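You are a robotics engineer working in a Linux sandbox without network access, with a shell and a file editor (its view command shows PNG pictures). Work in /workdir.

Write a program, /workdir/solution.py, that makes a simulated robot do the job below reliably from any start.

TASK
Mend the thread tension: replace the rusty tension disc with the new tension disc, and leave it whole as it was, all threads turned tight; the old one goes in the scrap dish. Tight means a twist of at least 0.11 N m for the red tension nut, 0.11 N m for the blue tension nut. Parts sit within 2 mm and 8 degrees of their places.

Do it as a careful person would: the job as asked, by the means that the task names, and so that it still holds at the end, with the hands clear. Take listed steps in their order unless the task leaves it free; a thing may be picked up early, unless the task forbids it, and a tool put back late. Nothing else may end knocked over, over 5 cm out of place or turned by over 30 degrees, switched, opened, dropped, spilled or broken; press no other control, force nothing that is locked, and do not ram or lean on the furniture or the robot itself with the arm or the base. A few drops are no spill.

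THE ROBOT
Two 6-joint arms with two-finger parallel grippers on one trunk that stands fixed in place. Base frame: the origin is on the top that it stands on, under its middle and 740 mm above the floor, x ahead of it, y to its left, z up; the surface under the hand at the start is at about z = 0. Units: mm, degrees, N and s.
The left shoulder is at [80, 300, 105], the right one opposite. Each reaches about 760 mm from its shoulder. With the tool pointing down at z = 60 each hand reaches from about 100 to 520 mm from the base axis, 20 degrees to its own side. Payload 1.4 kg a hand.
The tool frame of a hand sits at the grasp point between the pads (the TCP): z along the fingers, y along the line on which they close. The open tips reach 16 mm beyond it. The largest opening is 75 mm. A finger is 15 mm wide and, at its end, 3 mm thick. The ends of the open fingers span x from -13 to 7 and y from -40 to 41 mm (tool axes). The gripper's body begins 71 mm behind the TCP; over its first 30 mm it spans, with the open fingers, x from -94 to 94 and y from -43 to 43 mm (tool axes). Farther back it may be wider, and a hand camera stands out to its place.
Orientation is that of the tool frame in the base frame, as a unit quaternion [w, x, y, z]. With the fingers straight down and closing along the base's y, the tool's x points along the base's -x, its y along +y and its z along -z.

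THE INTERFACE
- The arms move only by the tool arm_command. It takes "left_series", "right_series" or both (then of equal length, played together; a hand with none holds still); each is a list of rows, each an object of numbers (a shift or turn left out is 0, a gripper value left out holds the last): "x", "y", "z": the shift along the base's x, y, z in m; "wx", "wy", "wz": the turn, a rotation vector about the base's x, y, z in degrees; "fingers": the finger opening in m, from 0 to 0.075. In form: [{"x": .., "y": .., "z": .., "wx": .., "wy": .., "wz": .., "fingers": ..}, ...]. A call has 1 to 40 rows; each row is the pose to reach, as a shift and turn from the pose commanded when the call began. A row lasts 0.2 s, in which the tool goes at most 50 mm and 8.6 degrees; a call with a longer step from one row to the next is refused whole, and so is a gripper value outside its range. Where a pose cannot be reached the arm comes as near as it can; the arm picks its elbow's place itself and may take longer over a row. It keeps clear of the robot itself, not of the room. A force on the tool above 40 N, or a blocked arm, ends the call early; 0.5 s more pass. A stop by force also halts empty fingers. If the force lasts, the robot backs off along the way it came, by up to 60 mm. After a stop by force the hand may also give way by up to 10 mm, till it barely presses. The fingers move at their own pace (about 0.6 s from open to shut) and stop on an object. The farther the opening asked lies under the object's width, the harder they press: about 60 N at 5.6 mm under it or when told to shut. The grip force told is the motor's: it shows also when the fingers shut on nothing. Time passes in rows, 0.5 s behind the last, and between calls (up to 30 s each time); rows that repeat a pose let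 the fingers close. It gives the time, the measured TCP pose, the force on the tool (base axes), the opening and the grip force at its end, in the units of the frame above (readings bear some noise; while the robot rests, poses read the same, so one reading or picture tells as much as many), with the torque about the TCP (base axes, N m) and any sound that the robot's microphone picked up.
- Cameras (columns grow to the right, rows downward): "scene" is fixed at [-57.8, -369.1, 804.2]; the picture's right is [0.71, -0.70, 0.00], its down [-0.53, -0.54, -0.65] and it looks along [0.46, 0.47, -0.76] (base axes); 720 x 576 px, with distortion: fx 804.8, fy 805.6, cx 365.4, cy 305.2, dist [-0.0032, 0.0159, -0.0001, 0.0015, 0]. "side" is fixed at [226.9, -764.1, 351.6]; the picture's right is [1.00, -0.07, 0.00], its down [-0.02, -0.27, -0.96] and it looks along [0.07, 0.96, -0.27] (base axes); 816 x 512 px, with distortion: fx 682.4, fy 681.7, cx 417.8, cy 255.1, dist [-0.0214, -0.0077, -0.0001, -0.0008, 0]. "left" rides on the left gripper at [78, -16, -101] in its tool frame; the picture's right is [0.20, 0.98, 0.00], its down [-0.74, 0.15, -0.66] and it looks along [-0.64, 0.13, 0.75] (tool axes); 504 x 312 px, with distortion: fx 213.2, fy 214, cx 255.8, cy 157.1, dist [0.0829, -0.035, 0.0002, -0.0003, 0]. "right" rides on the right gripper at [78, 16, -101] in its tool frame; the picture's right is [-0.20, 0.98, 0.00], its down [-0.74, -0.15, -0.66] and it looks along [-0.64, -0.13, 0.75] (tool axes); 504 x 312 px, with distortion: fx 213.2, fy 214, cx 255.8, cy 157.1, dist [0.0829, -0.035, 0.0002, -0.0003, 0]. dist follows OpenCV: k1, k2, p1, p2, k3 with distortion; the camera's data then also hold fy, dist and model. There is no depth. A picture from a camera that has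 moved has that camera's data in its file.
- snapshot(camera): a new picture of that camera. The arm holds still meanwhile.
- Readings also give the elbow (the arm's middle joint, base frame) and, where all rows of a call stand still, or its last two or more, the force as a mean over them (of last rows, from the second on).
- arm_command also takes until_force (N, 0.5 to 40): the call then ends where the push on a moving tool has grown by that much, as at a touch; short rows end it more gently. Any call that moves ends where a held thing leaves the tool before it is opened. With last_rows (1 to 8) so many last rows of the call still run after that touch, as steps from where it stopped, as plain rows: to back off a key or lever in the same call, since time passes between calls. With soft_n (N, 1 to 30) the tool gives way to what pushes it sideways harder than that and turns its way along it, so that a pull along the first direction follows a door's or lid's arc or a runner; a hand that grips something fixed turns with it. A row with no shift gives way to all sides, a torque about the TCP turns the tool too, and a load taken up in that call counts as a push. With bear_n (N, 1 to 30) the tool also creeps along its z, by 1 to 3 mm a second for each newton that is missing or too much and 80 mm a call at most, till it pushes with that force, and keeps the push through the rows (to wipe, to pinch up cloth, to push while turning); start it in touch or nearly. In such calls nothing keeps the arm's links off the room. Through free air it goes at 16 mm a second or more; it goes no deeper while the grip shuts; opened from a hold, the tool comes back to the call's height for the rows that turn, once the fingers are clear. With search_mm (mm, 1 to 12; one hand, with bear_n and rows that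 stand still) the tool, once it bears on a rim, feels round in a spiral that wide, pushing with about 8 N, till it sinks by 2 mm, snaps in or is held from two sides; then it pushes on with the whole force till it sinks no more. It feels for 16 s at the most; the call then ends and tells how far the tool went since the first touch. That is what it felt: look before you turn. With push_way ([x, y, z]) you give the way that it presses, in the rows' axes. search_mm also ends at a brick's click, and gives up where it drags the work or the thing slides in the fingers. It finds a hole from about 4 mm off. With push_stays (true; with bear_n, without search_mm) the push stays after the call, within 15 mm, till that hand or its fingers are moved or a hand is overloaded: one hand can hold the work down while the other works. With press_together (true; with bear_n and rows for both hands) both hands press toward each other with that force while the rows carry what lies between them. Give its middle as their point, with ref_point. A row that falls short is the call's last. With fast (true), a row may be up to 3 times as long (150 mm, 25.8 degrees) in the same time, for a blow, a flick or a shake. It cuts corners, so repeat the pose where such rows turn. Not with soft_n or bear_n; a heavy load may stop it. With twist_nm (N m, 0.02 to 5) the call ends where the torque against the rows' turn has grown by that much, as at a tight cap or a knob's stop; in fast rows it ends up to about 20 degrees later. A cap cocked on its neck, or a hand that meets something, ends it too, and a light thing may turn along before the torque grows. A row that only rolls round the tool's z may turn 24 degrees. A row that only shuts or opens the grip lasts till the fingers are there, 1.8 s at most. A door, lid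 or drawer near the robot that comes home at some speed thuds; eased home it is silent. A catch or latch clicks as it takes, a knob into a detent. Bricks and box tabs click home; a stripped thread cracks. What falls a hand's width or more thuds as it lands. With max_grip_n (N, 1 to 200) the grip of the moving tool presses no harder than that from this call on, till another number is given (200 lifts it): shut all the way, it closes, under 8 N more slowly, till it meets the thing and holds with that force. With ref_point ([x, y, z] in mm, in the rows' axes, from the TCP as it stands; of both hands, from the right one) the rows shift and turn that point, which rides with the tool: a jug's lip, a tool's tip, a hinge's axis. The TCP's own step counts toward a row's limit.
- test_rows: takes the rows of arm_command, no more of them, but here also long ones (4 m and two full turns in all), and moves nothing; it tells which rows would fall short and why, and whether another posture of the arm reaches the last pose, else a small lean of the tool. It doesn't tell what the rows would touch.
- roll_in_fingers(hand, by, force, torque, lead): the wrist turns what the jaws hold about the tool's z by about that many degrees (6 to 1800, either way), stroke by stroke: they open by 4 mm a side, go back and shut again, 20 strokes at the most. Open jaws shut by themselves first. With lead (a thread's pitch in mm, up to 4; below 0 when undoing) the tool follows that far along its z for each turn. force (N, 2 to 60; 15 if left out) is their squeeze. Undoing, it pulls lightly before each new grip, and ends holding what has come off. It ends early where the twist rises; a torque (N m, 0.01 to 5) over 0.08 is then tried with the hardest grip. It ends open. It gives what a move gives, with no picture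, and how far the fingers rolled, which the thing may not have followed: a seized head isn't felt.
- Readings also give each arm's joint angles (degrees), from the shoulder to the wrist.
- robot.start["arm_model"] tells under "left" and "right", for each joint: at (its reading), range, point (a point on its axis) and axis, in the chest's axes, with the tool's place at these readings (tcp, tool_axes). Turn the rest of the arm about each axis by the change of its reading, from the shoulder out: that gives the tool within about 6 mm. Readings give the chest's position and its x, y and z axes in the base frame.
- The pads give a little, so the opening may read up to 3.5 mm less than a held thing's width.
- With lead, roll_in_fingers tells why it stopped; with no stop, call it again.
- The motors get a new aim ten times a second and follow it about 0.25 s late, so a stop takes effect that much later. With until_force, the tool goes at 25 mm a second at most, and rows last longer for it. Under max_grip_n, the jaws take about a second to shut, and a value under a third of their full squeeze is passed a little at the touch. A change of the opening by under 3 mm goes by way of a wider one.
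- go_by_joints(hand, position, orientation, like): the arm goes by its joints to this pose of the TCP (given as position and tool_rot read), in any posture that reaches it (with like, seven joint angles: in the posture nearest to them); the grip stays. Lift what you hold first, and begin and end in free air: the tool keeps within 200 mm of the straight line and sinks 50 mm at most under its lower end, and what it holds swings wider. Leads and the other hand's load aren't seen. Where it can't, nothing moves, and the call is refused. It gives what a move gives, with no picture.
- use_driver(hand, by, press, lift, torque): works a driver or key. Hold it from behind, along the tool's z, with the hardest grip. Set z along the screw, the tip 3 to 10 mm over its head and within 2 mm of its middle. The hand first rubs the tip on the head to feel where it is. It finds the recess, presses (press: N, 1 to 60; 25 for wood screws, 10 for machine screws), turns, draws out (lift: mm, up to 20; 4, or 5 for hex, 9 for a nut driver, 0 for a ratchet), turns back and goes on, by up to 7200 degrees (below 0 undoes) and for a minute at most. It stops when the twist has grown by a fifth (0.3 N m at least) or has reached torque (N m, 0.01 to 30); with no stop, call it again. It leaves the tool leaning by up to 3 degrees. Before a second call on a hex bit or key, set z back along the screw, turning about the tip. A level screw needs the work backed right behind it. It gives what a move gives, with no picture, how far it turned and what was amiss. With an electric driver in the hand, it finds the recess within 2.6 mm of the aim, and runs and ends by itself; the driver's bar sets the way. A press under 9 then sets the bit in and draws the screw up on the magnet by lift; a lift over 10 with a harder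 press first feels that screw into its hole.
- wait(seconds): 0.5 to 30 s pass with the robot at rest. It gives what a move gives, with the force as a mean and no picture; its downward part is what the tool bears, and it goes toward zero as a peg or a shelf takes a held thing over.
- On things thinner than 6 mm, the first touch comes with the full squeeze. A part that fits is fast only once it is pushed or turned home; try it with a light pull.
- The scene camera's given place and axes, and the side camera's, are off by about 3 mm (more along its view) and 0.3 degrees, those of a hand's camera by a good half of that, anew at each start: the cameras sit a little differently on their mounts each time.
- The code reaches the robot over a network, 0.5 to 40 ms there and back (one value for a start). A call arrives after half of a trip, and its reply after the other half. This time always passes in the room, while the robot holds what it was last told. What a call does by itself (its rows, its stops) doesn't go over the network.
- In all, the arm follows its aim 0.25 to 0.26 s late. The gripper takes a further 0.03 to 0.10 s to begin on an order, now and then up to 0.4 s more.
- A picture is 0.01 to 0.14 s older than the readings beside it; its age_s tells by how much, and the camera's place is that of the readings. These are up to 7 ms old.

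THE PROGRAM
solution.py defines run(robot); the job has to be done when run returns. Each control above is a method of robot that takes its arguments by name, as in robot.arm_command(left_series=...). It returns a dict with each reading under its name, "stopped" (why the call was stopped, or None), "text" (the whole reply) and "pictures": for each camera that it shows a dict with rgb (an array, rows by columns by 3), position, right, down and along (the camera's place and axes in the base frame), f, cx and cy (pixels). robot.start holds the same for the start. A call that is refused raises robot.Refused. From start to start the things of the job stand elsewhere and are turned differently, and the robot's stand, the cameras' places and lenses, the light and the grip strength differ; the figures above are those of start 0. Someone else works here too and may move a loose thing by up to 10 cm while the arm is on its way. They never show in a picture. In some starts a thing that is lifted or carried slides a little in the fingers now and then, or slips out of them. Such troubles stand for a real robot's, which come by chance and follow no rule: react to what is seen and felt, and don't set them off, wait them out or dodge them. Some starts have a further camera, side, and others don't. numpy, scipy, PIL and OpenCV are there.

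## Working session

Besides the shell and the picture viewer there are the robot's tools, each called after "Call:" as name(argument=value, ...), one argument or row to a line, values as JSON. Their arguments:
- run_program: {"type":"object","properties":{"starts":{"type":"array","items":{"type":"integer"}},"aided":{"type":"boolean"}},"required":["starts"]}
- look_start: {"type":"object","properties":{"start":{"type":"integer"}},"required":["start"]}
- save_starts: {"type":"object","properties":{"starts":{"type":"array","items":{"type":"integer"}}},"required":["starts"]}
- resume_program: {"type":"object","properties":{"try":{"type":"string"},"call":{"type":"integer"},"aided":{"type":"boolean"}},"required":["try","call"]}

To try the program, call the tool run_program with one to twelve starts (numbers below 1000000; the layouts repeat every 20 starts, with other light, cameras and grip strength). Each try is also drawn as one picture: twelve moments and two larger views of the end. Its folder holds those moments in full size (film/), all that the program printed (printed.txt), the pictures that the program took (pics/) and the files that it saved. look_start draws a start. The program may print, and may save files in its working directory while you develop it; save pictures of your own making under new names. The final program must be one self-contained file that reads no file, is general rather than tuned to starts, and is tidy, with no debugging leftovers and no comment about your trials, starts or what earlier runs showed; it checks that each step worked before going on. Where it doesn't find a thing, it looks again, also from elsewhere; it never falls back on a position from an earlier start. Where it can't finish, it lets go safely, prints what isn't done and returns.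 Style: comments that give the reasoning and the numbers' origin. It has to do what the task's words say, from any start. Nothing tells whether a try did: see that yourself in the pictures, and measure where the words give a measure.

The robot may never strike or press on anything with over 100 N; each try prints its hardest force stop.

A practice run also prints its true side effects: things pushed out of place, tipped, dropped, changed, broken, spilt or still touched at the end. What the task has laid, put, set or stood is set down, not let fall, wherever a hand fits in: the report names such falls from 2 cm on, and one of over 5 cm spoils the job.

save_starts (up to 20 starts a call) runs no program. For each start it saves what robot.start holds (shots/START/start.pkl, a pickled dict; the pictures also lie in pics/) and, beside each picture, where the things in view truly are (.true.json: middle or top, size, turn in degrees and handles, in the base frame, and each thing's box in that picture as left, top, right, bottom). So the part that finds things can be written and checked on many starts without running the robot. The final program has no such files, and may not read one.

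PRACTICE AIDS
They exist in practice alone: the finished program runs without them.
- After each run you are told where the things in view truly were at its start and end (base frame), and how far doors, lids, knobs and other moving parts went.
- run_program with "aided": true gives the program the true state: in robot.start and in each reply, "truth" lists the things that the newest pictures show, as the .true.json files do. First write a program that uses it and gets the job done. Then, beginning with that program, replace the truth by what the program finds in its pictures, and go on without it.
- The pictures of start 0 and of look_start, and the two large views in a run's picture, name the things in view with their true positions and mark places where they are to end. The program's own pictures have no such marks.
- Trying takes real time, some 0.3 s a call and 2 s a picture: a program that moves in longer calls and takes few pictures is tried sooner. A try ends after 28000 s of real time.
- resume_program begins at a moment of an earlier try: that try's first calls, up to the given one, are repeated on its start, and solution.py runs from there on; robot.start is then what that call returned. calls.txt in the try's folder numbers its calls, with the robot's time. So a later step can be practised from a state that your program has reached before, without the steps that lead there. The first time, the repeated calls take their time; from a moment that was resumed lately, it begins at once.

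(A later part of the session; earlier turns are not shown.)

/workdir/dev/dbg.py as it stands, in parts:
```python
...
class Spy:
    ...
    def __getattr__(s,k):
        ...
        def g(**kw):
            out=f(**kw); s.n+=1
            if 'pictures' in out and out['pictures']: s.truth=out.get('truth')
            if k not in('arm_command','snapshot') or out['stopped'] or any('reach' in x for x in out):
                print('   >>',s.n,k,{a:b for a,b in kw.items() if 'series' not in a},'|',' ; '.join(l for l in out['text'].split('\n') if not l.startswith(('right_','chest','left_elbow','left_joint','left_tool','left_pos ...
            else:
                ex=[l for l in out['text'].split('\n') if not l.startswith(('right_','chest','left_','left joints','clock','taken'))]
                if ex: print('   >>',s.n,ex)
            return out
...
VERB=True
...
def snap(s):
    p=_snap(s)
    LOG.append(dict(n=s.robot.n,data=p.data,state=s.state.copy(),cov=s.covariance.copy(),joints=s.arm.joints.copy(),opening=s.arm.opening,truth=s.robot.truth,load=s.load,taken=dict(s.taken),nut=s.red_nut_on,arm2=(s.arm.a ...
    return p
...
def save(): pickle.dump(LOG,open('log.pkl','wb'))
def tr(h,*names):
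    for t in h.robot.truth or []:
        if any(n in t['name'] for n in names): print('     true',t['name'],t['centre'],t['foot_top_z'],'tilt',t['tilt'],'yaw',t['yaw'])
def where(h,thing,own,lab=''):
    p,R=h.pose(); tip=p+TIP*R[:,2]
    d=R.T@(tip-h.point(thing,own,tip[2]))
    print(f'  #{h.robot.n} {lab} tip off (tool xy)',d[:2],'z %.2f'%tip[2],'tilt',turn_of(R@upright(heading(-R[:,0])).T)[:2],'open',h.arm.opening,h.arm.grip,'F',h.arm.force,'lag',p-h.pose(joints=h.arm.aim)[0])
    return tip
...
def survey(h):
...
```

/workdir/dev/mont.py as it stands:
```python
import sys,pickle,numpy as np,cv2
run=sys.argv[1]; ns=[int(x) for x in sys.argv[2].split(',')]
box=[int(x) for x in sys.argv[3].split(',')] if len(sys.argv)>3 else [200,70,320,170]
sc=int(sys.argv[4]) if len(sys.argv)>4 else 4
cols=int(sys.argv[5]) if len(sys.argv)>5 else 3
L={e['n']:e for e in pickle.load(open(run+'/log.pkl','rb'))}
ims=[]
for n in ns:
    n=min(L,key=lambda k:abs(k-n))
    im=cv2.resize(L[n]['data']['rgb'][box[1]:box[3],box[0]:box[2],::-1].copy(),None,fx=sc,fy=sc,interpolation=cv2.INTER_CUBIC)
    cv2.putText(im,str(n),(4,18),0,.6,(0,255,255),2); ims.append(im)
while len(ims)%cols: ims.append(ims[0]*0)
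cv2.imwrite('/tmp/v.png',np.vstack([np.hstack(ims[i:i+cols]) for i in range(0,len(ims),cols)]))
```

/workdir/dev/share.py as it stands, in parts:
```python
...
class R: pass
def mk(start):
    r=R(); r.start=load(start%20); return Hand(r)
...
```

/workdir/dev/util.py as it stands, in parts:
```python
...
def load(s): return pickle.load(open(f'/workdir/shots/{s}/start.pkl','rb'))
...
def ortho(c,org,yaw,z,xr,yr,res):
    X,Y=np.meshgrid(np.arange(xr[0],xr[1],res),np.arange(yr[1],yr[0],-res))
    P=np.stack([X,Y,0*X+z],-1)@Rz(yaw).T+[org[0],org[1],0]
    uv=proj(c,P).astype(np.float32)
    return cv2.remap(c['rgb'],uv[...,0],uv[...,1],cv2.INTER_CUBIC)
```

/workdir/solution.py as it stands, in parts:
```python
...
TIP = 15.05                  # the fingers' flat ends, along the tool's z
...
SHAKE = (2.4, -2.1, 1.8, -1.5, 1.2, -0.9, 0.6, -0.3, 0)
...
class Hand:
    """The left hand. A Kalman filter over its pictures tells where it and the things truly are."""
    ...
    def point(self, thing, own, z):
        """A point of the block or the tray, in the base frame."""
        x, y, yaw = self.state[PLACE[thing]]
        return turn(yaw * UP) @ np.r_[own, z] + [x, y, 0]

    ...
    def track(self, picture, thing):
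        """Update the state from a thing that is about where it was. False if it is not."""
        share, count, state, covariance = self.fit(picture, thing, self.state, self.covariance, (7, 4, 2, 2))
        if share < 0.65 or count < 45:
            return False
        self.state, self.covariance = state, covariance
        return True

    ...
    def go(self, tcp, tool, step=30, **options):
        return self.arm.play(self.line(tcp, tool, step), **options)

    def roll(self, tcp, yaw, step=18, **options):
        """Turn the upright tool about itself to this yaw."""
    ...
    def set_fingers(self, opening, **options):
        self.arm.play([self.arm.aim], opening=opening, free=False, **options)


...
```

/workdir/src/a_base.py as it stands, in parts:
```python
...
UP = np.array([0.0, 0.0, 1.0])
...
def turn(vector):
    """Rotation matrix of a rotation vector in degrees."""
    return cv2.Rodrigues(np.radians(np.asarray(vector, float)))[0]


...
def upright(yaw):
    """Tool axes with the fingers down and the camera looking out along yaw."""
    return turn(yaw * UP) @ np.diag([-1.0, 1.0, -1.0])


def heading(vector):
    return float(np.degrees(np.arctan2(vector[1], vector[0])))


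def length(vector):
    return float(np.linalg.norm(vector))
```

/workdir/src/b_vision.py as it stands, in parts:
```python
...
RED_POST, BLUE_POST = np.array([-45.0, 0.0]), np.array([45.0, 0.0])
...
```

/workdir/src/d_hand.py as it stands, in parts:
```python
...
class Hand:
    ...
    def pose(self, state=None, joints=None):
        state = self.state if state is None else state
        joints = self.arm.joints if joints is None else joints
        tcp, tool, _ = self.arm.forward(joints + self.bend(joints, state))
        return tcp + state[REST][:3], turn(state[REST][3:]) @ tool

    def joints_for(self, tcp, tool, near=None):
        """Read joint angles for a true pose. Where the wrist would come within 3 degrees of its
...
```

```bash
cd /workdir && cat dev/util.py; cat > /tmp/reach.py <<'E'
import sys,json,glob; sys.path.insert(0,'/workdir/dev')
from share import *
for s in range(20):
    h=mk(s); T={}
    for f in glob.glob(f'/workdir/shots/{s}/pics/*.true.json'):
        d=json.load(open(f)); d=d if isinstance(d,list) else d.get('things',d)
        for t in d: T.setdefault(t['name'],[]).append(t)
    b=T['tension block'][0]; c=np.array(b['centre'][:2]); yaw=b['yaw']
    out=[]
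    for own,z in((RED_POST,125),(BLUE_POST,107),(BLUE_POST,128)):
        P=np.r_[c+turn(yaw*UP)[:2,:2]@own,z]; mid=heading(P-h.arm.points[0]); ls=[]
        for q in(-112,0,112):
            try:
                j=h.joints_for(P,upright(mid+q),near=np.r_[mid,h.arm.home[1:5],q]); R=h.pose(joints=j)[1]; ls.append(round(np.degrees(np.arccos(-R[2,2]))))
            except Trouble: ls.append(-1)
        out.append((round(length((P-h.arm.points[0])[:2])),round(mid),ls))
    print(s,c,yaw,out,[k for k in T if 'dish' in k or 'tray' in k or 'rusty' in k])
E
python3 /tmp/reach.py
```

```text
import json,pickle,numpy as np,cv2,glob
from PIL import Image
from scipy.spatial.transform import Rotation as Rot
def Rz(d): return Rot.from_euler('z',d,degrees=True).as_matrix()
def proj(c,P):
    d=np.asarray(P,float)-c['position']; z=d@c['along']; x=d@c['right']/z; y=d@c['down']/z
    k=c['dist']; r=x*x+y*y; s=1+k[0]*r+k[1]*r*r
    xd=x*s+2*k[2]*x*y+k[3]*(r+2*x*x); yd=y*s+k[2]*(r+2*y*y)+2*k[3]*x*y
    return np.stack([c['cx']+c['f']*xd, c['cy']+c['fy']*yd],-1)
def load(s): return pickle.load(open(f'/workdir/shots/{s}/start.pkl','rb'))
def truth(s): 
    o={}
    for t in json.load(open(f'/workdir/shots/{s}/pics/000_scene.true.json'))['things']:
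        if t['name']=='tension disc' and t['centre'][2]>30: continue
        o[t['name']]=t
    return o
def ortho(c,org,yaw,z,xr,yr,res):
    X,Y=np.meshgrid(np.arange(xr[0],xr[1],res),np.arange(yr[1],yr[0],-res))
    P=np.stack([X,Y,0*X+z],-1)@Rz(yaw).T+[org[0],org[1],0]
    uv=proj(c,P).astype(np.float32)
    return cv2.remap(c['rgb'],uv[...,0],uv[...,1],cv2.INTER_CUBIC)
0 [340.  38.] -90.0 [(354, -38, [0, 0, 0]), (416, -48, [0, 3, 0]), (416, -48, [0, 6, 0])] []
1 [241. -49.] -73.0 [(349, -61, [0, 0, 0]), (438, -64, [0, 6, 0]), (438, -64, [1, 9, 1])] []
2 [297. 101.] -87.0 [(281, -33, [0, 0, 0]), (342, -46, [0, 0, 0]), (342, -46, [0, 0, 0])] []
3 [125.  37.] -86.0 [(227, -74, [0, 0, 0]), (315, -78, [0, 0, 0]), (315, -78, [0, 0, 0])] []
4 [142.  84.] -86.0 [(188, -65, [0, 0, 0]), (274, -72, [0, 0, 0]), (274, -72, [0, 0, 0])] ['rusty tension disc']
5 [240.  91.] -78.0 [(237, -44, [0, 0, 0]), (316, -53, [0, 0, 0]), (316, -53, [0, 0, 0])] []
6 [300.  97.] -85.0 [(284, -34, [0, 0, 0]), (348, -45, [0, 0, 0]), (348, -45, [0, 0, 0])] []
7 [217. 121.] -93.0 [(208, -40, [0, 0, 0]), (272, -55, [0, 0, 0]), (272, -55, [0, 0, 0])] []
8 [180. 104.] -96.0 [(196, -50, [0, 0, 0]), (267, -64, [0, 0, 0]), (267, -64, [0, 0, 0])] []
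9 [231.  79.] -71.0 [(237, -49, [0, 0, 0]), (322, -55, [0, 0, 0]), (322, -55, [0, 0, 0])] []
10 [170.  95.] -95.0 [(197, -55, [0, 0, 0]), (272, -67, [0, 0, 0]), (272, -67, [0, 0, 0])] ['rusty tension disc']
11 [342.  28.] -88.0 [(361, -39, [0, 0, 0]), (425, -48, [0, 5, 0]), (425, -48, [0, 7, 0])] []
12 [290.  -3.] -92.0 [(347, -48, [0, 0, 0]), (416, -57, [0, 3, 0]), (416, -57, [0, 6, 0])] []
13 [262.  38.] -74.0 [(289, -49, [0, 0, 0]), (373, -55, [0, 0, 0]), (373, -55, [0, 1, 0])] []
14 [257.   2.] -76.0 [(315, -54, [0, 0, 0]), (400, -59, [0, 1, 0]), (400, -59, [0, 4, 0])] []
15 [345. 120.] -61.0 [(298, -28, [0, 0, 0]), (377, -36, [0, 0, 0]), (377, -36, [0, 1, 0])] []
16 [256.  89.] -79.0 [(251, -42, [0, 0, 0]), (327, -51, [0, 0, 0]), (327, -51, [0, 0, 0])] []
17 [204.  -4.] -95.0 [(298, -60, [0, 0, 0]), (376, -68, [0, 0, 0]), (376, -68, [0, 1, 0])] ['rusty tension disc']
18 [150.  63.] -90.0 [(212, -65, [0, 0, 0]), (296, -72, [0, 0, 0]), (296, -72, [0, 0, 0])] []
19 [139.  92.] -104.0 [(187, -61, [0, 0, 0]), (261, -75, [0, 0, 0]), (261, -75, [0, 0, 0])] []
```

```bash
cd /workdir && cat > dev/e11.py <<'E'
def run(robot):
    global VERB
    robot=Spy(robot); h=Hand(robot); a=h.arm
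    h.go(np.array([330,300,160.]),upright(0))
    survey(h); h.taken={3:4}
    h.set_fingers(38); h.track(h.snap(),'fingers'); VERB=False
    for own,nm,sg in((BLUE_POST,'blue tension',-1),(RED_POST,'red tension',1)):
        P=lambda z:h.point('block',own,z+TIP); mid=heading(P(92)-a.points[0])
        y=mid+70
        h.go(P(120),upright(y)); h.go(P(116),upright(y),shake=SHAKE); h.track(h.snap(),'block')
        h.go(P(94),upright(y),step=5)
        for i in range(3):
            h.go(P(92.5),upright(y),shake=SHAKE); h.track(h.snap(),'block'); where(h,'block',own)
        tr(h,nm); print(len(robot.truth))
        h.set_fingers(0,max_grip_n=200); q0=a.joints[5]
        for i in range(20):
            y+=2*sg; h.roll(P(92.5),y,step=3,free=False); r=robot.r.wait(seconds=.5)
            print('   ',nm,'turned %.1f'%(a.joints[5]-q0),'lag %.1f'%(a.command-a.joints)[5],'tz',a.reply['left_ft_torque'][2],r['left_ft_torque'],a.grip)
            if abs(r['left_ft_torque'][2])>.5: break
        h.snap(); tr(h,nm)
        h.set_fingers(38); h.go(P(120),upright(y),step=8)
    save()
E
cat src/[a-d]_*.py dev/dbg.py dev/e11.py > solution.py
```

```text
(no output)
```

Call:
run_program(
  starts=[13,3,1],
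  aided=true,
)

```text
start 13: the program ran to its end; ended at 111 s after 114 calls; force stops 0; side effects: none; picture: runs/015_start13/film.png
truly, at the start (base frame, mm): tension block middle [262.0, 38.0, 52.0], turned -74.0 degrees; felt pad middle [249.0, 82.0, 54.0], turned -74.0 degrees; tension disc middle [231.0, 201.0, 22.0], turned -85.0 degrees; tension disc middle [249.0, 82.0, 61.0], turned -74.0 degrees; felt pad middle [249.0, 82.0, 65.0], turned -74.0 degrees; spring cup middle [249.0, 82.0, 70.0], turned -74.0 degrees; cone spring middle [249.0, 82.0, 79.0], turned -74.0 degrees; stop washer middle [249.0, 82.0, 90.0], turned -74.0 degrees; felt pad middle [274.0, -5.0, 54.0], turned -74.0 degrees; tension disc middle [274.0, -5.0, 58.0], turned -74.0 degrees; tension disc middle [274.0, -5.0, 61.0], turned -74.0 degrees; felt pad middle [274.0, -5.0, 65.0], turned -74.0 degrees; spring cup middle [274.0, -5.0, 71.0], turned -74.0 degrees; cone spring middle [274.0, -5.0, 79.0], turned -74.0 degrees; stop washer middle [274.0, -5.0, 90.0], turned -74.0 degrees; red tension nut middle [249.0, 82.0, 100.0], turned -74.0 degrees
truly, at the end (base frame, mm): tension block middle [262.0, 38.0, 52.0], turned -74.0 degrees; felt pad middle [249.0, 82.0, 54.0], turned -74.0 degrees; tension disc middle [231.0, 201.0, 22.0], turned -85.0 degrees; tension disc middle [249.0, 82.0, 61.0], turned -74.0 degrees; felt pad middle [249.0, 82.0, 65.0], turned -74.0 degrees; spring cup middle [249.0, 82.0, 70.0], turned -74.0 degrees; cone spring middle [249.0, 82.0, 79.0], turned -74.0 degrees; stop washer middle [249.0, 82.0, 90.0], turned -74.0 degrees; felt pad middle [274.0, -5.0, 54.0], turned -74.0 degrees; tension disc middle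 [274.0, -5.0, 58.0], turned -74.0 degrees; tension disc middle [274.0, -5.0, 61.0], turned -74.0 degrees; felt pad middle [274.0, -5.0, 65.0], turned -74.0 degrees; spring cup middle [274.0, -5.0, 71.0], turned -74.0 degrees; cone spring middle [274.0, -5.0, 79.0], turned -75.0 degrees; stop washer middle [274.0, -5.0, 90.0], turned -75.0 degrees; red tension nut middle [249.0, 82.0, 100.0], turned -40.0 degrees
.18] 56.3
    blue tension turned -23.0 lag -2.2 tz 0.17 [-0.25, 0.03, 0.27] 55.8
    blue tension turned -24.7 lag -2.3 tz 0.28 [0.02, 0.06, 0.2] 56.3
    blue tension turned -26.4 lag -2.4 tz 0.27 [0.02, -0.01, 0.25] 55.7
    blue tension turned -28.2 lag -2.5 tz 0.29 [0.08, 0.16, 0.27] 55.9
    blue tension turned -30.0 lag -2.5 tz 0.38 [0.0, 0.12, 0.26] 56.0
    blue tension turned -31.4 lag -2.9 tz 0.35 [0.09, 0.08, 0.3] 55.8
    blue tension turned -33.5 lag -2.7 tz 0.43 [0.12, 0.06, 0.33] 56.0
    blue tension turned -34.8 lag -3.1 tz 0.37 [0.09, 0.14, 0.33] 55.8
  #46  tip off (tool xy) [ 0.67 -0.03] z 92.64 tilt [0.13 0.3 ] open 37.8 0.1 F [ 2.3 -1.3  1.3] lag [-0.15 -0.45  0.33]
  #48  tip off (tool xy) [0.4  0.06] z 92.25 tilt [0.05 0.21] open 37.8 0.0 F [ 1.1 -1.3 -0.2] lag [-0.23  0.08 -0.23]
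  #50  tip off (tool xy) [0.29 0.87] z 92.41 tilt [-0.03  0.06] open 37.8 0.1 F [-1.8  0.6 -0.7] lag [-0.74  0.49 -0.2 ]
     true red tension nut [249.0, 82.0, 100.0] [92.0, 107.0] tilt 0 yaw -74.0
16
    red tension turned 0.5 lag 1.6 tz -0.16 [0.11, 0.08, -0.16] 55.6
    red tension turned 2.7 lag 1.3 tz -0.13 [0.0, -0.01, -0.06] 55.8
    red tension turned 4.3 lag 1.5 tz -0.16 [0.18, 0.01, -0.11] 56.4
    red tension turned 6.4 lag 1.4 tz -0.23 [0.18, 0.08, -0.16] 56.3
    red tension turned 8.2 lag 1.5 tz -0.21 [-0.14, -0.06, -0.07] 56.0
    red tension turned 9.8 lag 1.7 tz -0.21 [-0.26, -0.12, -0.04] 56.0
    red tension turned 12.2 lag 1.3 tz -0.18 [-0.23, -0.09, -0.07] 55.5
    red tension turned 13.7 lag 1.7 tz -0.1 [-0.15, -0.18, -0.07] 56.3
    red tension turned 15.8 lag 1.5 tz -0.09 [-0.11, -0.06, -0.15] 55.9
    red tension turned 18.2 lag 1.1 tz -0.16 [0.33, 0.1, -0.07] 56.0
    red tension turned 20.5 lag 0.7 tz -0.07 [-0.39, -0.15, 0.03] 56.5
    red tension turned 22.0 lag 1.2 tz -0.1 [-0.18, -0.1, -0.02] 56.1
    red tension turned 24.0 lag 1.3 tz -0.07 [-0.23, -0.14, -0.04] 56.2
    red tension turned 26.1 lag 1.1 tz -0.05 [-0.02, -0.1, -0.05] 55.9
    red tension turned 28.0 lag 1.2 tz 0.0 [0.02, -0.03, -0.06] 55.9
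    red tension turned 30.5 lag 0.7 tz -0.08 [0.14, 0.05, 0.01] 56.4
    red tension turned 32.7 lag 0.5 tz -0.07 [0.17, 0.14, -0.02] 55.7
    red tension turned 34.7 lag 0.5 tz 0.01 [0.17, 0.18, -0.06] 55.7
    red tension turned 36.5 lag 0.8 tz -0.04 [0.11, 0.19, -0.02] 56.1
    red tension turned 38.5 lag 0.9 tz -0.01 [0.11, 0.14, -0.02] 55.8
     true red tension nut [249.0, 82.0, 100.0] [92.0, 107.0] tilt 0 yaw -40.0

start 3: the program ran to its end; ended at 115 s after 118 calls; force stops 0; side effects: none; picture: runs/015_start3/film.png
truly, at the start (base frame, mm): tension block middle [125.0, 37.0, 52.0], turned -86.0 degrees; felt pad middle [121.0, 81.0, 54.0], turned -86.0 degrees; tension disc middle [164.0, 219.0, 22.0], turned -95.0 degrees; tension disc middle [121.0, 81.0, 61.0], turned -86.0 degrees; felt pad middle [121.0, 81.0, 65.0], turned -86.0 degrees; spring cup middle [121.0, 81.0, 70.0], turned -86.0 degrees; cone spring middle [121.0, 81.0, 79.0], turned -86.0 degrees; stop washer middle [121.0, 81.0, 90.0], turned -86.0 degrees; felt pad middle [128.0, -8.0, 54.0], turned -86.0 degrees; tension disc middle [128.0, -8.0, 58.0], turned -86.0 degrees; tension disc middle [128.0, -8.0, 61.0], turned -86.0 degrees; felt pad middle [128.0, -8.0, 65.0], turned -86.0 degrees; spring cup middle [128.0, -8.0, 71.0], turned -86.0 degrees; cone spring middle [128.0, -8.0, 79.0], turned -86.0 degrees; stop washer middle [128.0, -8.0, 90.0], turned -86.0 degrees; red tension nut middle [121.0, 81.0, 100.0], turned -86.0 degrees
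truly, at the end (base frame, mm): tension block middle [125.0, 37.0, 52.0], turned -86.0 degrees; felt pad middle [121.0, 81.0, 54.0], turned -86.0 degrees; tension disc middle [164.0, 219.0, 22.0], turned -95.0 degrees; tension disc middle [121.0, 81.0, 61.0], turned -86.0 degrees; felt pad middle [121.0, 81.0, 65.0], turned -86.0 degrees; spring cup middle [121.0, 81.0, 70.0], turned -86.0 degrees; cone spring middle [121.0, 81.0, 79.0], turned -86.0 degrees; stop washer middle [121.0, 81.0, 90.0], turned -86.0 degrees; felt pad middle [128.0, -8.0, 54.0], turned -86.0 degrees; tension disc middle [128.0, -8.0, 58.0], turned -86.0 degrees; tension disc middle [128.0, -8.0, 61.0], turned -86.0 degrees; felt pad middle [128.0, -8.0, 65.0], turned -86.0 degrees; spring cup middle [128.0, -8.0, 71.0], turned -86.0 degrees; cone spring middle [128.0, -8.0, 79.0], turned -86.0 degrees; stop washer middle [128.0, -8.0, 90.0], turned -87.0 degrees; red tension nut middle [121.0, 81.0, 100.0], turned -42.0 degrees
15] 55.5
    blue tension turned -22.1 lag -2.1 tz 0.21 [-0.04, -0.02, 0.26] 55.5
    blue tension turned -24.0 lag -2.1 tz 0.32 [0.12, 0.0, 0.17] 54.8
    blue tension turned -25.7 lag -2.2 tz 0.25 [0.23, 0.02, 0.22] 54.4
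    blue tension turned -27.3 lag -2.3 tz 0.25 [0.18, 0.07, 0.22] 55.2
    blue tension turned -28.8 lag -2.6 tz 0.3 [0.2, 0.01, 0.26] 55.1
    blue tension turned -31.0 lag -2.2 tz 0.3 [0.07, 0.01, 0.28] 54.6
    blue tension turned -32.2 lag -2.8 tz 0.32 [0.23, -0.03, 0.27] 54.6
    blue tension turned -34.1 lag -2.7 tz 0.41 [0.13, -0.04, 0.27] 54.9
  #50  tip off (tool xy) [-0.49  0.52] z 91.02 tilt [0.05 0.24] open 38.2 0.2 F [ 0.7 -0.1 -0.1] lag [-0.24  0.46 -1.75]
  #52  tip off (tool xy) [-0.01 -1.31] z 93.67 tilt [-0.24 -0.05] open 38.2 0.0 F [-0.4  0.8 -1.1] lag [-0.09 -1.41  1.38]
  #54  tip off (tool xy) [ 0.42 -0.44] z 92.59 tilt [-0.06 -0.01] open 38.2 0.1 F [-1.2  0.7 -0.5] lag [ 0.07 -0.07  0.01]
     true red tension nut [121.0, 81.0, 100.0] [92.0, 107.0] tilt 0 yaw -86.0
16
    red tension turned 1.0 lag 1.6 tz -0.14 [0.25, 0.06, -0.18] 54.9
    red tension turned 3.1 lag 1.3 tz -0.15 [0.17, 0.03, -0.18] 55.4
    red tension turned 4.7 lag 1.5 tz -0.18 [-0.22, -0.19, -0.16] 55.2
    red tension turned 6.5 lag 1.5 tz -0.11 [-0.26, -0.22, -0.18] 54.5
    red tension turned 8.4 lag 1.5 tz -0.11 [-0.08, -0.09, -0.14] 55.0
    red tension turned 10.7 lag 1.1 tz -0.17 [0.29, 0.14, -0.13] 55.2
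    red tension turned 12.9 lag 0.8 tz -0.06 [0.39, 0.16, -0.16] 55.1
    red tension turned 15.1 lag 0.5 tz -0.08 [0.23, 0.1, -0.1] 55.3
    red tension turned 16.9 lag 0.5 tz -0.08 [0.5, 0.22, -0.08] 55.0
    red tension turned 18.6 lag 0.8 tz -0.09 [0.11, -0.01, -0.06] 54.9
    red tension turned 20.9 lag 0.4 tz -0.11 [0.15, 0.03, -0.09] 54.9
    red tension turned 22.8 lag 0.5 tz -0.06 [0.05, -0.02, -0.09] 54.8
    red tension turned 24.7 lag 0.5 tz -0.06 [0.2, 0.05, -0.04] 54.7
    red tension turned 26.8 lag 0.4 tz 0.01 [0.14, 0.02, -0.04] 55.2
    red tension turned 28.9 lag 0.3 tz -0.06 [0.11, 0.06, -0.04] 55.5
    red tension turned 30.8 lag 0.4 tz -0.07 [0.18, 0.06, -0.03] 55.0
    red tension turned 32.5 lag 0.7 tz -0.04 [0.07, 0.05, -0.07] 55.1
    red tension turned 34.8 lag 0.4 tz -0.05 [0.03, 0.0, -0.05] 54.9
    red tension turned 36.7 lag 0.6 tz -0.08 [0.08, 0.03, -0.08] 55.2
    red tension turned 38.7 lag 0.7 tz -0.05 [0.01, 0.01, -0.04] 54.9
     true red tension nut [121.0, 82.0, 100.0] [92.0, 107.0] tilt 0 yaw -42.0

start 1: the program ran to its end; ended at 119 s after 120 calls; force stops 0; side effects: none; picture: runs/015_start1/film.png
truly, at the start (base frame, mm): tension block middle [241.0, -49.0, 52.0], turned -73.0 degrees; felt pad middle [227.0, -6.0, 54.0], turned -73.0 degrees; tension disc middle [225.0, 142.0, 22.0], turned -87.0 degrees; tension disc middle [227.0, -6.0, 61.0], turned -73.0 degrees; felt pad middle [227.0, -6.0, 65.0], turned -73.0 degrees; spring cup middle [227.0, -6.0, 70.0], turned -73.0 degrees; cone spring middle [227.0, -6.0, 79.0], turned -73.0 degrees; stop washer middle [227.0, -6.0, 90.0], turned -73.0 degrees; felt pad middle [254.0, -92.0, 54.0], turned -73.0 degrees; tension disc middle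 [254.0, -92.0, 58.0], turned -73.0 degrees; tension disc middle [254.0, -92.0, 61.0], turned -73.0 degrees; felt pad middle [254.0, -92.0, 65.0], turned -73.0 degrees; spring cup middle [254.0, -92.0, 71.0], turned -73.0 degrees; cone spring middle [254.0, -92.0, 79.0], turned -73.0 degrees; stop washer middle [254.0, -92.0, 90.0], turned -73.0 degrees; red tension nut middle [227.0, -6.0, 100.0], turned -73.0 degrees
truly, at the end (base frame, mm): tension block middle [241.0, -49.0, 52.0], turned -73.0 degrees; felt pad middle [227.0, -6.0, 54.0], turned -73.0 degrees; tension disc middle [225.0, 142.0, 22.0], turned -87.0 degrees; tension disc middle [227.0, -6.0, 61.0], turned -73.0 degrees; felt pad middle [227.0, -6.0, 65.0], turned -73.0 degrees; spring cup middle [227.0, -6.0, 70.0], turned -73.0 degrees; cone spring middle [227.0, -6.0, 79.0], turned -73.0 degrees; stop washer middle [227.0, -6.0, 90.0], turned -73.0 degrees; felt pad middle [254.0, -92.0, 54.0], turned -73.0 degrees; tension disc middle [254.0, -92.0, 58.0], turned -73.0 degrees; tension disc middle [254.0, -92.0, 61.0], turned -73.0 degrees; felt pad middle [254.0, -92.0, 65.0], turned -73.0 degrees; spring cup middle [254.0, -92.0, 71.0], turned -73.0 degrees; cone spring middle [254.0, -92.0, 79.0], turned -73.0 degrees; stop washer middle [254.0, -92.0, 90.0], turned -74.0 degrees; red tension nut middle [227.0, -6.0, 100.0], turned -31.0 degrees
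] 54.5
    blue tension turned -22.7 lag -1.9 tz 0.24 [0.53, -0.04, 0.13] 54.3
    blue tension turned -24.5 lag -2.0 tz 0.22 [0.62, 0.15, 0.16] 54.3
    blue tension turned -25.9 lag -2.4 tz 0.27 [0.73, 0.02, 0.21] 53.8
    blue tension turned -27.8 lag -2.4 tz 0.29 [0.39, -0.13, 0.21] 54.1
    blue tension turned -29.8 lag -2.3 tz 0.32 [0.46, 0.0, 0.21] 53.8
    blue tension turned -31.5 lag -2.4 tz 0.31 [0.42, 0.03, 0.25] 54.1
    blue tension turned -33.1 lag -2.7 tz 0.35 [0.66, -0.04, 0.31] 54.0
    blue tension turned -34.5 lag -3.1 tz 0.39 [0.53, -0.05, 0.31] 53.5
  #52  tip off (tool xy) [ 0.47 -0.55] z 93.12 tilt [-0.02  0.02] open 38.4 0.0 F [-1.3  2.3 -1. ] lag [0.1  0.11 0.59]
  #54  tip off (tool xy) [-0.25  0.11] z 92.26 tilt [0.1 0. ] open 38.4 0.0 F [ 0.3 -0.7  0.4] lag [-0.14 -0.5  -0.19]
  #56  tip off (tool xy) [-0.2  -0.52] z 92.70 tilt [-0.1   0.05] open 38.4 0.0 F [ 0.8  0.6 -0.4] lag [ 0.35 -0.62  0.24]
     true red tension nut [227.0, -6.0, 100.0] [92.0, 107.0] tilt 0 yaw -73.0
16
    red tension turned 1.4 lag 1.3 tz -0.15 [0.17, 0.09, -0.14] 54.5
    red tension turned 3.1 lag 1.5 tz -0.16 [0.08, 0.04, -0.16] 53.7
    red tension turned 5.3 lag 1.2 tz -0.16 [0.17, 0.08, -0.14] 53.4
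    red tension turned 7.5 lag 0.9 tz -0.14 [0.22, 0.09, -0.15] 53.9
    red tension turned 9.5 lag 0.9 tz -0.16 [0.22, 0.1, -0.16] 53.6
    red tension turned 10.9 lag 1.4 tz -0.13 [0.0, -0.08, -0.12] 54.2
    red tension turned 13.5 lag 0.7 tz -0.07 [0.23, 0.13, -0.13] 54.0
    red tension turned 14.9 lag 1.3 tz -0.12 [0.08, 0.0, -0.12] 54.2
    red tension turned 17.6 lag 0.6 tz -0.09 [0.15, 0.05, -0.13] 54.4
    red tension turned 18.8 lag 1.4 tz -0.06 [0.08, -0.02, -0.14] 54.3
    red tension turned 21.1 lag 1.0 tz -0.07 [0.04, -0.04, -0.08] 54.2
    red tension turned 23.4 lag 0.7 tz 0.01 [0.31, 0.28, -0.04] 54.1
    red tension turned 25.1 lag 1.0 tz -0.05 [0.1, 0.09, -0.04] 53.9
    red tension turned 27.7 lag 0.4 tz -0.08 [0.12, 0.1, -0.04] 54.2
    red tension turned 29.8 lag 0.4 tz -0.03 [-0.04, -0.25, -0.01] 54.2
    red tension turned 31.1 lag 1.1 tz -0.05 [-0.04, -0.11, -0.03] 53.9
    red tension turned 32.9 lag 1.2 tz -0.04 [0.0, -0.07, -0.01] 54.1
    red tension turned 35.1 lag 1.1 tz -0.1 [-0.08, -0.25, -0.05] 54.1
    red tension turned 37.6 lag 0.7 tz -0.03 [-0.01, -0.13, -0.01] 53.6
    red tension turned 39.2 lag 1.1 tz -0.06 [-0.01, -0.11, -0.06] 54.0
     true red tension nut [227.0, -6.0, 100.0] [92.0, 107.0] tilt 0 yaw -29.0
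```

```bash
cd /workdir && for s in 13 3 1; do grep "blue tension" runs/015_start$s/printed.txt | cut -c1-90; echo; done
```

```text
    blue tension turned -1.8 lag -1.0 tz 0.07 [0.13, 0.04, 0.08] 56.1
    blue tension turned -3.8 lag -1.0 tz 0.13 [-0.04, 0.01, 0.09] 56.2
    blue tension turned -5.7 lag -0.9 tz 0.13 [0.0, 0.01, 0.11] 55.9
    blue tension turned -7.5 lag -1.0 tz 0.16 [-0.13, 0.02, 0.1] 55.7
    blue tension turned -9.1 lag -1.3 tz 0.12 [-0.01, 0.08, 0.09] 56.2
    blue tension turned -11.1 lag -1.2 tz 0.18 [-0.05, 0.07, 0.08] 55.9
    blue tension turned -12.6 lag -1.5 tz 0.23 [0.04, 0.11, 0.14] 56.6
    blue tension turned -14.4 lag -1.5 tz 0.16 [0.13, 0.03, 0.11] 56.3
    blue tension turned -16.3 lag -1.5 tz 0.19 [-0.06, 0.06, 0.09] 56.3
    blue tension turned -17.7 lag -1.9 tz 0.21 [-0.05, 0.01, 0.23] 56.3
    blue tension turned -19.6 lag -1.9 tz 0.24 [0.26, 0.07, 0.17] 56.0
    blue tension turned -21.1 lag -2.3 tz 0.23 [0.38, 0.08, 0.18] 56.3
    blue tension turned -23.0 lag -2.2 tz 0.17 [-0.25, 0.03, 0.27] 55.8
    blue tension turned -24.7 lag -2.3 tz 0.28 [0.02, 0.06, 0.2] 56.3
    blue tension turned -26.4 lag -2.4 tz 0.27 [0.02, -0.01, 0.25] 55.7
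    blue tension turned -28.2 lag -2.5 tz 0.29 [0.08, 0.16, 0.27] 55.9
    blue tension turned -30.0 lag -2.5 tz 0.38 [0.0, 0.12, 0.26] 56.0
    blue tension turned -31.4 lag -2.9 tz 0.35 [0.09, 0.08, 0.3] 55.8
    blue tension turned -33.5 lag -2.7 tz 0.43 [0.12, 0.06, 0.33] 56.0
    blue tension turned -34.8 lag -3.1 tz 0.37 [0.09, 0.14, 0.33] 55.8

    blue tension turned -1.1 lag -1.0 tz 0.11 [-0.31, -0.09, 0.09] 55.2
    blue tension turned -3.2 lag -0.8 tz 0.11 [-0.38, -0.05, 0.1] 55.4
    blue tension turned -4.7 lag -1.2 tz 0.16 [-0.21, 0.01, 0.09] 54.8
    blue tension turned -6.6 lag -1.1 tz 0.14 [0.09, -0.02, 0.15] 54.8
    blue tension turned -8.6 lag -1.0 tz 0.17 [0.42, 0.08, 0.07] 54.8
    blue tension turned -9.9 lag -1.6 tz 0.19 [0.4, -0.01, 0.11] 54.3
    blue tension turned -11.7 lag -1.6 tz 0.15 [0.44, 0.08, 0.11] 55.1
    blue tension turned -14.1 lag -1.0 tz 0.23 [0.09, 0.03, 0.12] 54.3
    blue tension turned -15.2 lag -1.7 tz 0.21 [0.04, 0.01, 0.17] 54.6
    blue tension turned -17.1 lag -1.7 tz 0.17 [-0.03, 0.02, 0.19] 54.6
    blue tension turned -18.7 lag -1.9 tz 0.17 [0.36, 0.04, 0.15] 54.9
    blue tension turned -20.5 lag -1.9 tz 0.19 [0.23, -0.08, 0.15] 55.5
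    blue tension turned -22.1 lag -2.1 tz 0.21 [-0.04, -0.02, 0.26] 55.5
    blue tension turned -24.0 lag -2.1 tz 0.32 [0.12, 0.0, 0.17] 54.8
    blue tension turned -25.7 lag -2.2 tz 0.25 [0.23, 0.02, 0.22] 54.4
    blue tension turned -27.3 lag -2.3 tz 0.25 [0.18, 0.07, 0.22] 55.2
    blue tension turned -28.8 lag -2.6 tz 0.3 [0.2, 0.01, 0.26] 55.1
    blue tension turned -31.0 lag -2.2 tz 0.3 [0.07, 0.01, 0.28] 54.6
    blue tension turned -32.2 lag -2.8 tz 0.32 [0.23, -0.03, 0.27] 54.6
    blue tension turned -34.1 lag -2.7 tz 0.41 [0.13, -0.04, 0.27] 54.9

    blue tension turned -1.5 lag -0.5 tz 0.09 [0.57, 0.25, 0.04] 54.5
    blue tension turned -2.4 lag -1.5 tz 0.12 [0.59, 0.2, 0.03] 53.9
    blue tension turned -3.8 lag -2.0 tz 0.14 [0.74, 0.2, 0.13] 54.2
    blue tension turned -5.8 lag -1.9 tz 0.13 [0.46, 0.0, 0.07] 54.3
    blue tension turned -8.0 lag -1.6 tz 0.16 [0.53, 0.17, 0.11] 53.9
    blue tension turned -9.5 lag -2.0 tz 0.21 [0.45, 0.13, 0.15] 53.8
    blue tension turned -11.7 lag -1.7 tz 0.23 [0.55, 0.13, 0.1] 53.5
    blue tension turned -13.8 lag -1.4 tz 0.19 [0.54, 0.14, 0.11] 54.2
    blue tension turned -15.1 lag -2.0 tz 0.23 [0.66, 0.15, 0.15] 54.2
    blue tension turned -17.1 lag -2.0 tz 0.21 [0.52, 0.1, 0.16] 54.0
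    blue tension turned -19.3 lag -1.6 tz 0.26 [0.55, 0.11, 0.12] 53.6
    blue tension turned -20.4 lag -2.4 tz 0.2 [0.48, 0.01, 0.21] 54.5
    blue tension turned -22.7 lag -1.9 tz 0.24 [0.53, -0.04, 0.13] 54.3
    blue tension turned -24.5 lag -2.0 tz 0.22 [0.62, 0.15, 0.16] 54.3
    blue tension turned -25.9 lag -2.4 tz 0.27 [0.73, 0.02, 0.21] 53.8
    blue tension turned -27.8 lag -2.4 tz 0.29 [0.39, -0.13, 0.21] 54.1
    blue tension turned -29.8 lag -2.3 tz 0.32 [0.46, 0.0, 0.21] 53.8
    blue tension turned -31.5 lag -2.4 tz 0.31 [0.42, 0.03, 0.25] 54.1
    blue tension turned -33.1 lag -2.7 tz 0.35 [0.66, -0.04, 0.31] 54.0
    blue tension turned -34.5 lag -3.1 tz 0.39 [0.53, -0.05, 0.31] 53.5
```

```bash
cd /workdir && for s in 13 3 1; do ls -l --time-style=full-iso runs/015_start$s | cut -c30-; ls -l --time-style=full-iso runs/015_start$s/pics | sed -n '2p;$p' | cut -c30-; done; cat runs/015_start1/calls.txt | head -20; ps aux | head -20
```

```text
202 1970-01-01 00:00:00.000000000 +0000 calls.txt
096 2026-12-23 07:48:38.954306299 +0000 film
006 1970-01-01 00:00:00.000000000 +0000 film.png
861 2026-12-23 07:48:26.606306854 +0000 log.pkl
096 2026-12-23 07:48:24.581020867 +0000 pics
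937 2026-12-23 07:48:24.594306944 +0000 printed.txt
540 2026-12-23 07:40:12.930160850 +0000 solution.py
73 1970-01-01 00:00:00.000000000 +0000 000_left.json
56 1970-01-01 00:00:00.000000000 +0000 131_left.png

291 1970-01-01 00:00:00.000000000 +0000 calls.txt
096 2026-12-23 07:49:02.094305260 +0000 film
354 1970-01-01 00:00:00.000000000 +0000 film.png
446 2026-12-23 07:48:51.986305714 +0000 log.pkl
096 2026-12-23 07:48:49.097874508 +0000 pics
176 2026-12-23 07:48:49.110305843 +0000 printed.txt
540 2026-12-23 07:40:12.435974837 +0000 solution.py
73 1970-01-01 00:00:00.000000000 +0000 000_left.json
69 1970-01-01 00:00:00.000000000 +0000 136_left.png

338 1970-01-01 00:00:00.000000000 +0000 calls.txt
096 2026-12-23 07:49:04.982305130 +0000 film
255 1970-01-01 00:00:00.000000000 +0000 film.png
746 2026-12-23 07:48:54.410305605 +0000 log.pkl
096 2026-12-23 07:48:50.136929892 +0000 pics
232 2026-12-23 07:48:50.150305796 +0000 printed.txt
540 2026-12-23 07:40:11.958756846 +0000 solution.py
74 1970-01-01 00:00:00.000000000 +0000 000_left.json
48 1970-01-01 00:00:00.000000000 +0000 138_left.png
1 1.2 s arm_command
2 1.2 s snapshot
3 3.0 s arm_command
4 3.0 s snapshot
5 6.2 s arm_command
6 6.2 s snapshot
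7 9.2 s arm_command
8 9.2 s snapshot
9 11.5 s arm_command
10 11.5 s snapshot
11 12.5 s arm_command
12 12.5 s snapshot
13 14.4 s arm_command
14 16.9 s arm_command
15 17.0 s snapshot
16 18.6 s arm_command
17 21.2 s arm_command
18 21.2 s snapshot
19 23.8 s arm_command
20 23.9 s snapshot
USER       PID %CPU %MEM    VSZ   RSS TTY      STAT START   TIME COMMAND
root         1  0.3  0.3  65296 12976 ?        S<Ll 06:01   0:26 /process_api --firecracker-init --addr 0.0.0.0:2024 --max-ws-buffer-size 32768 --block-local-connections --log-vsock-port 5002 --control-vsock-port 5001 --listen-vsock-port 2024 --tcp-readiness-only --auth-required
root         2  0.0  0.0      0     0 ?        S    06:01   0:00 [kthreadd]
root         3  0.0  0.0      0     0 ?        S    06:01   0:00 [pool_workqueue_release]
root         4  0.0  0.0      0     0 ?        I<   06:01   0:00 [kworker/R-rcu_gp]
root         5  0.0  0.0      0     0 ?        I<   06:01   0:00 [kworker/R-sync_wq]
root         6  0.0  0.0      0     0 ?        I<   06:01   0:00 [kworker/R-kvfree_rcu_reclaim]
root         7  0.0  0.0      0     0 ?        I<   06:01   0:00 [kworker/R-slub_flushwq]
root         8  0.0  0.0      0     0 ?        I<   06:01   0:00 [kworker/R-netns]
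root        10  0.0  0.0      0     0 ?        I<   06:01   0:00 [kworker/0:0H-kblockd]
root        13  0.0  0.0      0     0 ?        I<   06:01   0:00 [kworker/R-mm_percpu_wq]
root        14  0.0  0.0      0     0 ?        S    06:01   0:00 [ksoftirqd/0]
root        15  0.0  0.0      0     0 ?        I    06:01   0:00 [rcu_preempt]
root        16  0.0  0.0      0     0 ?        S    06:01   0:00 [rcu_exp_par_gp_kthread_worker/0]
root        17  0.0  0.0      0     0 ?        S    06:01   0:00 [rcu_exp_gp_kthread_worker]
root        18  0.0  0.0      0     0 ?        S    06:01   0:00 [migration/0]
root        19  0.0  0.0      0     0 ?        I<   06:01   0:00 [kworker/R-vmap_drain]
root        20  0.0  0.0      0     0 ?        I<   06:01   0:00 [kworker/R-vmap_drain_helpers]
root        21  0.0  0.0      0     0 ?        S    06:01   0:00 [cpuhp/0]
root        22  0.0  0.0      0     0 ?        S    06:01   0:00 [cpuhp/1]
```

View /workdir/runs/015_start1/film.png

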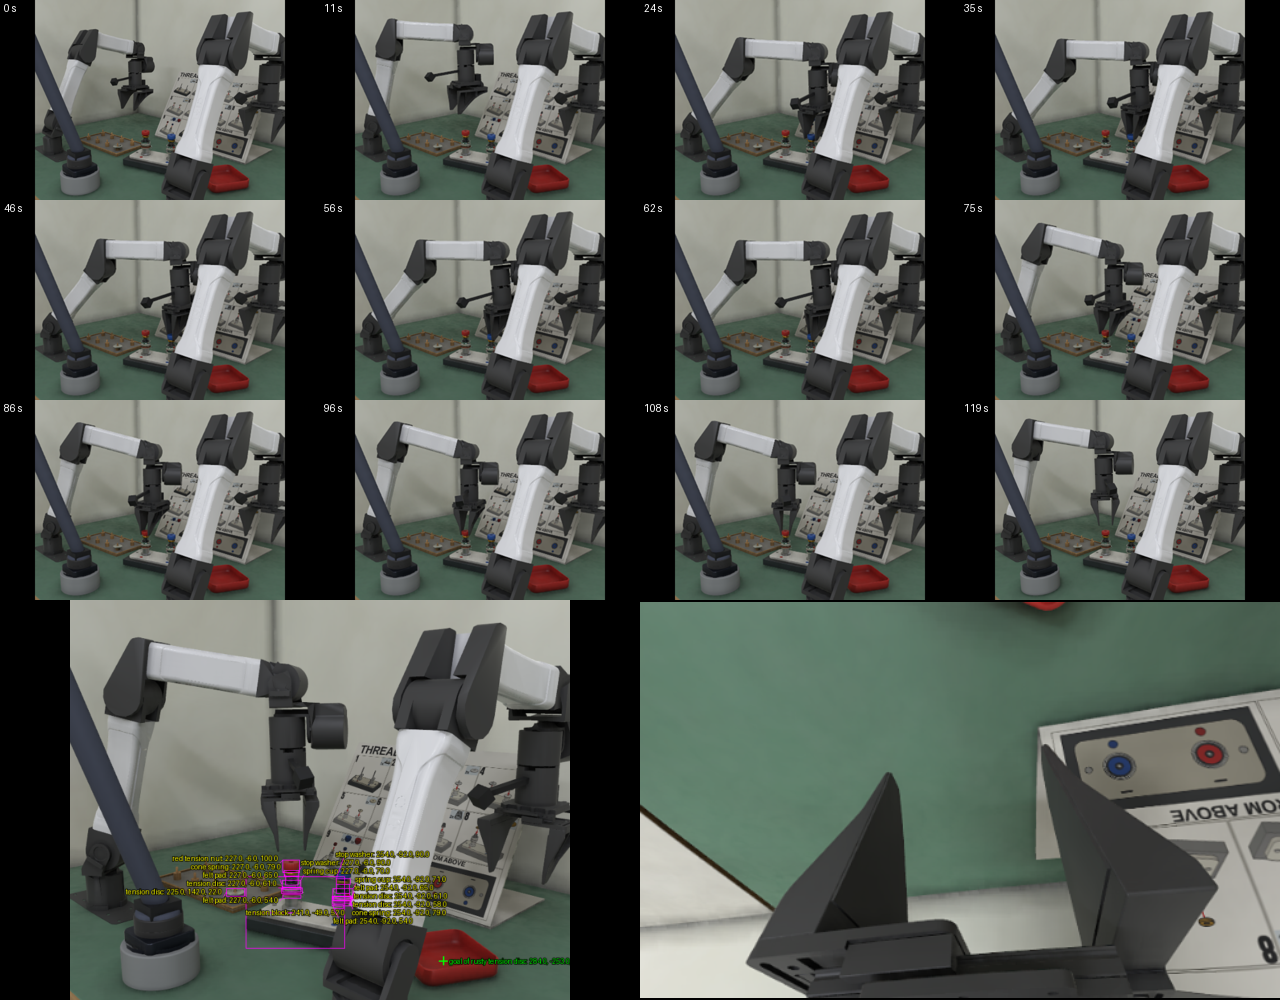

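```bash
cd /workdir && python3 dev/mont.py runs/012_start13 112,131,139,164,174,195,205,222,236,261,273,294,310,129,220,259 205,85,315,165 3 4; cat > /tmp/reach.py <<'E'
import sys,json,glob; sys.path.insert(0,'/workdir/dev')
from share import *
d=json.load(open('/workdir/shots/1/pics/000_scene.true.json')); print({k:(v if k!='things' else v[:1]) for k,v in d.items()})
E
python3 /tmp/reach.py
```

```text
{'time_s': 0.0, 'things': [{'name': 'tension block', 'centre': [241.0, -49.0, 52.0], 'size': [200.0, 100.0, 104.0], 'yaw': -73.0, 'tilt': 0, 'foot_top_z': [0.0, 104.0], 'box': [253, 398, 395, 501]}]}
```

View /tmp/v.png

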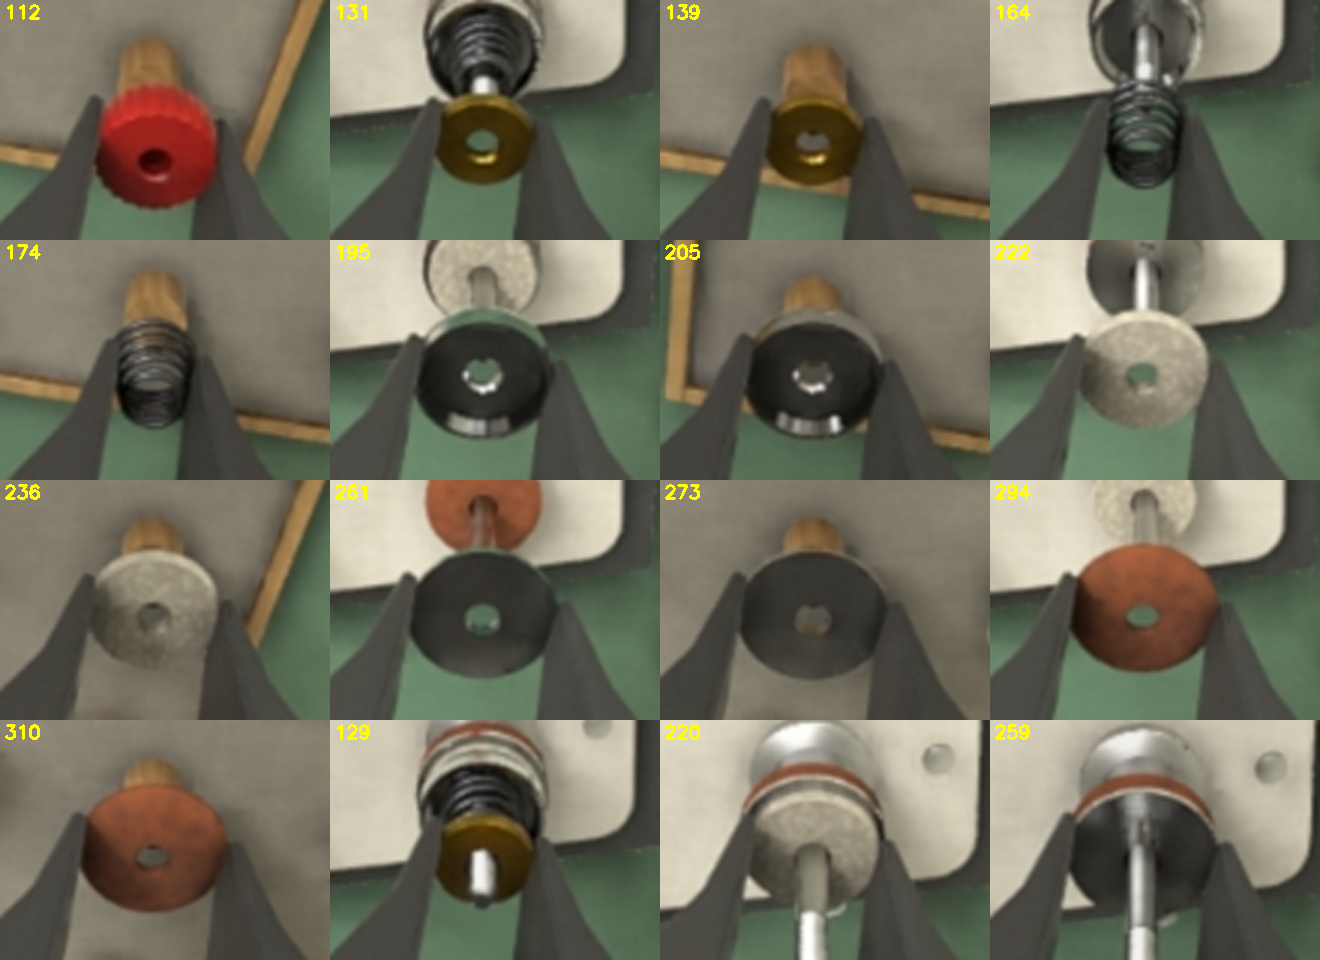

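```bash
cd /workdir && cat > /tmp/reach.py <<'E'
import sys,json,glob; sys.path.insert(0,'/workdir/dev')
from share import *
h=mk(1)
for z in(22,60,130):
  for r in(450,500,540,570,600,640,680):
    P=np.array([60+r*np.cos(-1.1),300+r*np.sin(-1.1),z]); mid=heading(P-h.arm.points[0]); ls=[]
    for q in(-112,-90,0,90,112):
        try:
            j=h.joints_for(P,upright(mid+q),near=np.r_[mid,h.arm.home[1:5],q]); R=h.pose(joints=j)[1]; ls.append(round(np.degrees(np.arccos(-R[2,2]))))
        except Trouble: ls.append(-1)
    print(z,r,ls)
print(h.arm.limits)
import util
ims=[]
for s in range(20):
    c=util.load(s)['pictures']['scene']
    im=util.ortho(c,(0,0),0,15,(0,520),(-400,520),3)
    cv2.putText(im,str(s),(4,18),0,.6,(255,255,0),2); ims.append(im)
cv2.imwrite('/tmp/v.png',np.vstack([np.hstack(ims[i:i+7]+[ims[0]*0]*(7-len(ims[i:i+7]))) for i in range(0,20,7)])[...,::-1])
E
python3 /tmp/reach.py
```

```text
22 450 [0, 0, 0, 0, 0]
22 500 [0, 0, 8, 0, 0]
22 540 [3, 8, 18, 7, 4]
22 570 [10, 14, 24, 14, 10]
22 600 [18, 20, 30, 20, 18]
22 640 [26, 30, 38, 30, 26]
22 680 [36, 40, 48, 40, 36]
60 450 [0, 0, 2, 0, 0]
60 500 [1, 3, 11, 3, 1]
60 540 [7, 10, 20, 10, 7]
60 570 [14, 18, 26, 18, 14]
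60 600 [20, 24, 32, 24, 20]
60 640 [28, 32, 42, 32, 28]
60 680 [38, 42, 50, 42, 38]
130 450 [3, 5, 11, 5, 3]
130 500 [8, 11, 20, 11, 8]
130 540 [14, 18, 28, 18, 14]
130 570 [20, 24, 34, 24, 20]
130 600 [26, 30, 40, 30, 26]
130 640 [34, 38, 48, 38, 34]
130 680 [42, 46, 56, 46, 42]
[[-148.  173.]
 [ -88.  118.]
 [   2.  175.]
 [ -88.   88.]
 [   2.  178.]
 [-118.  118.]]
```

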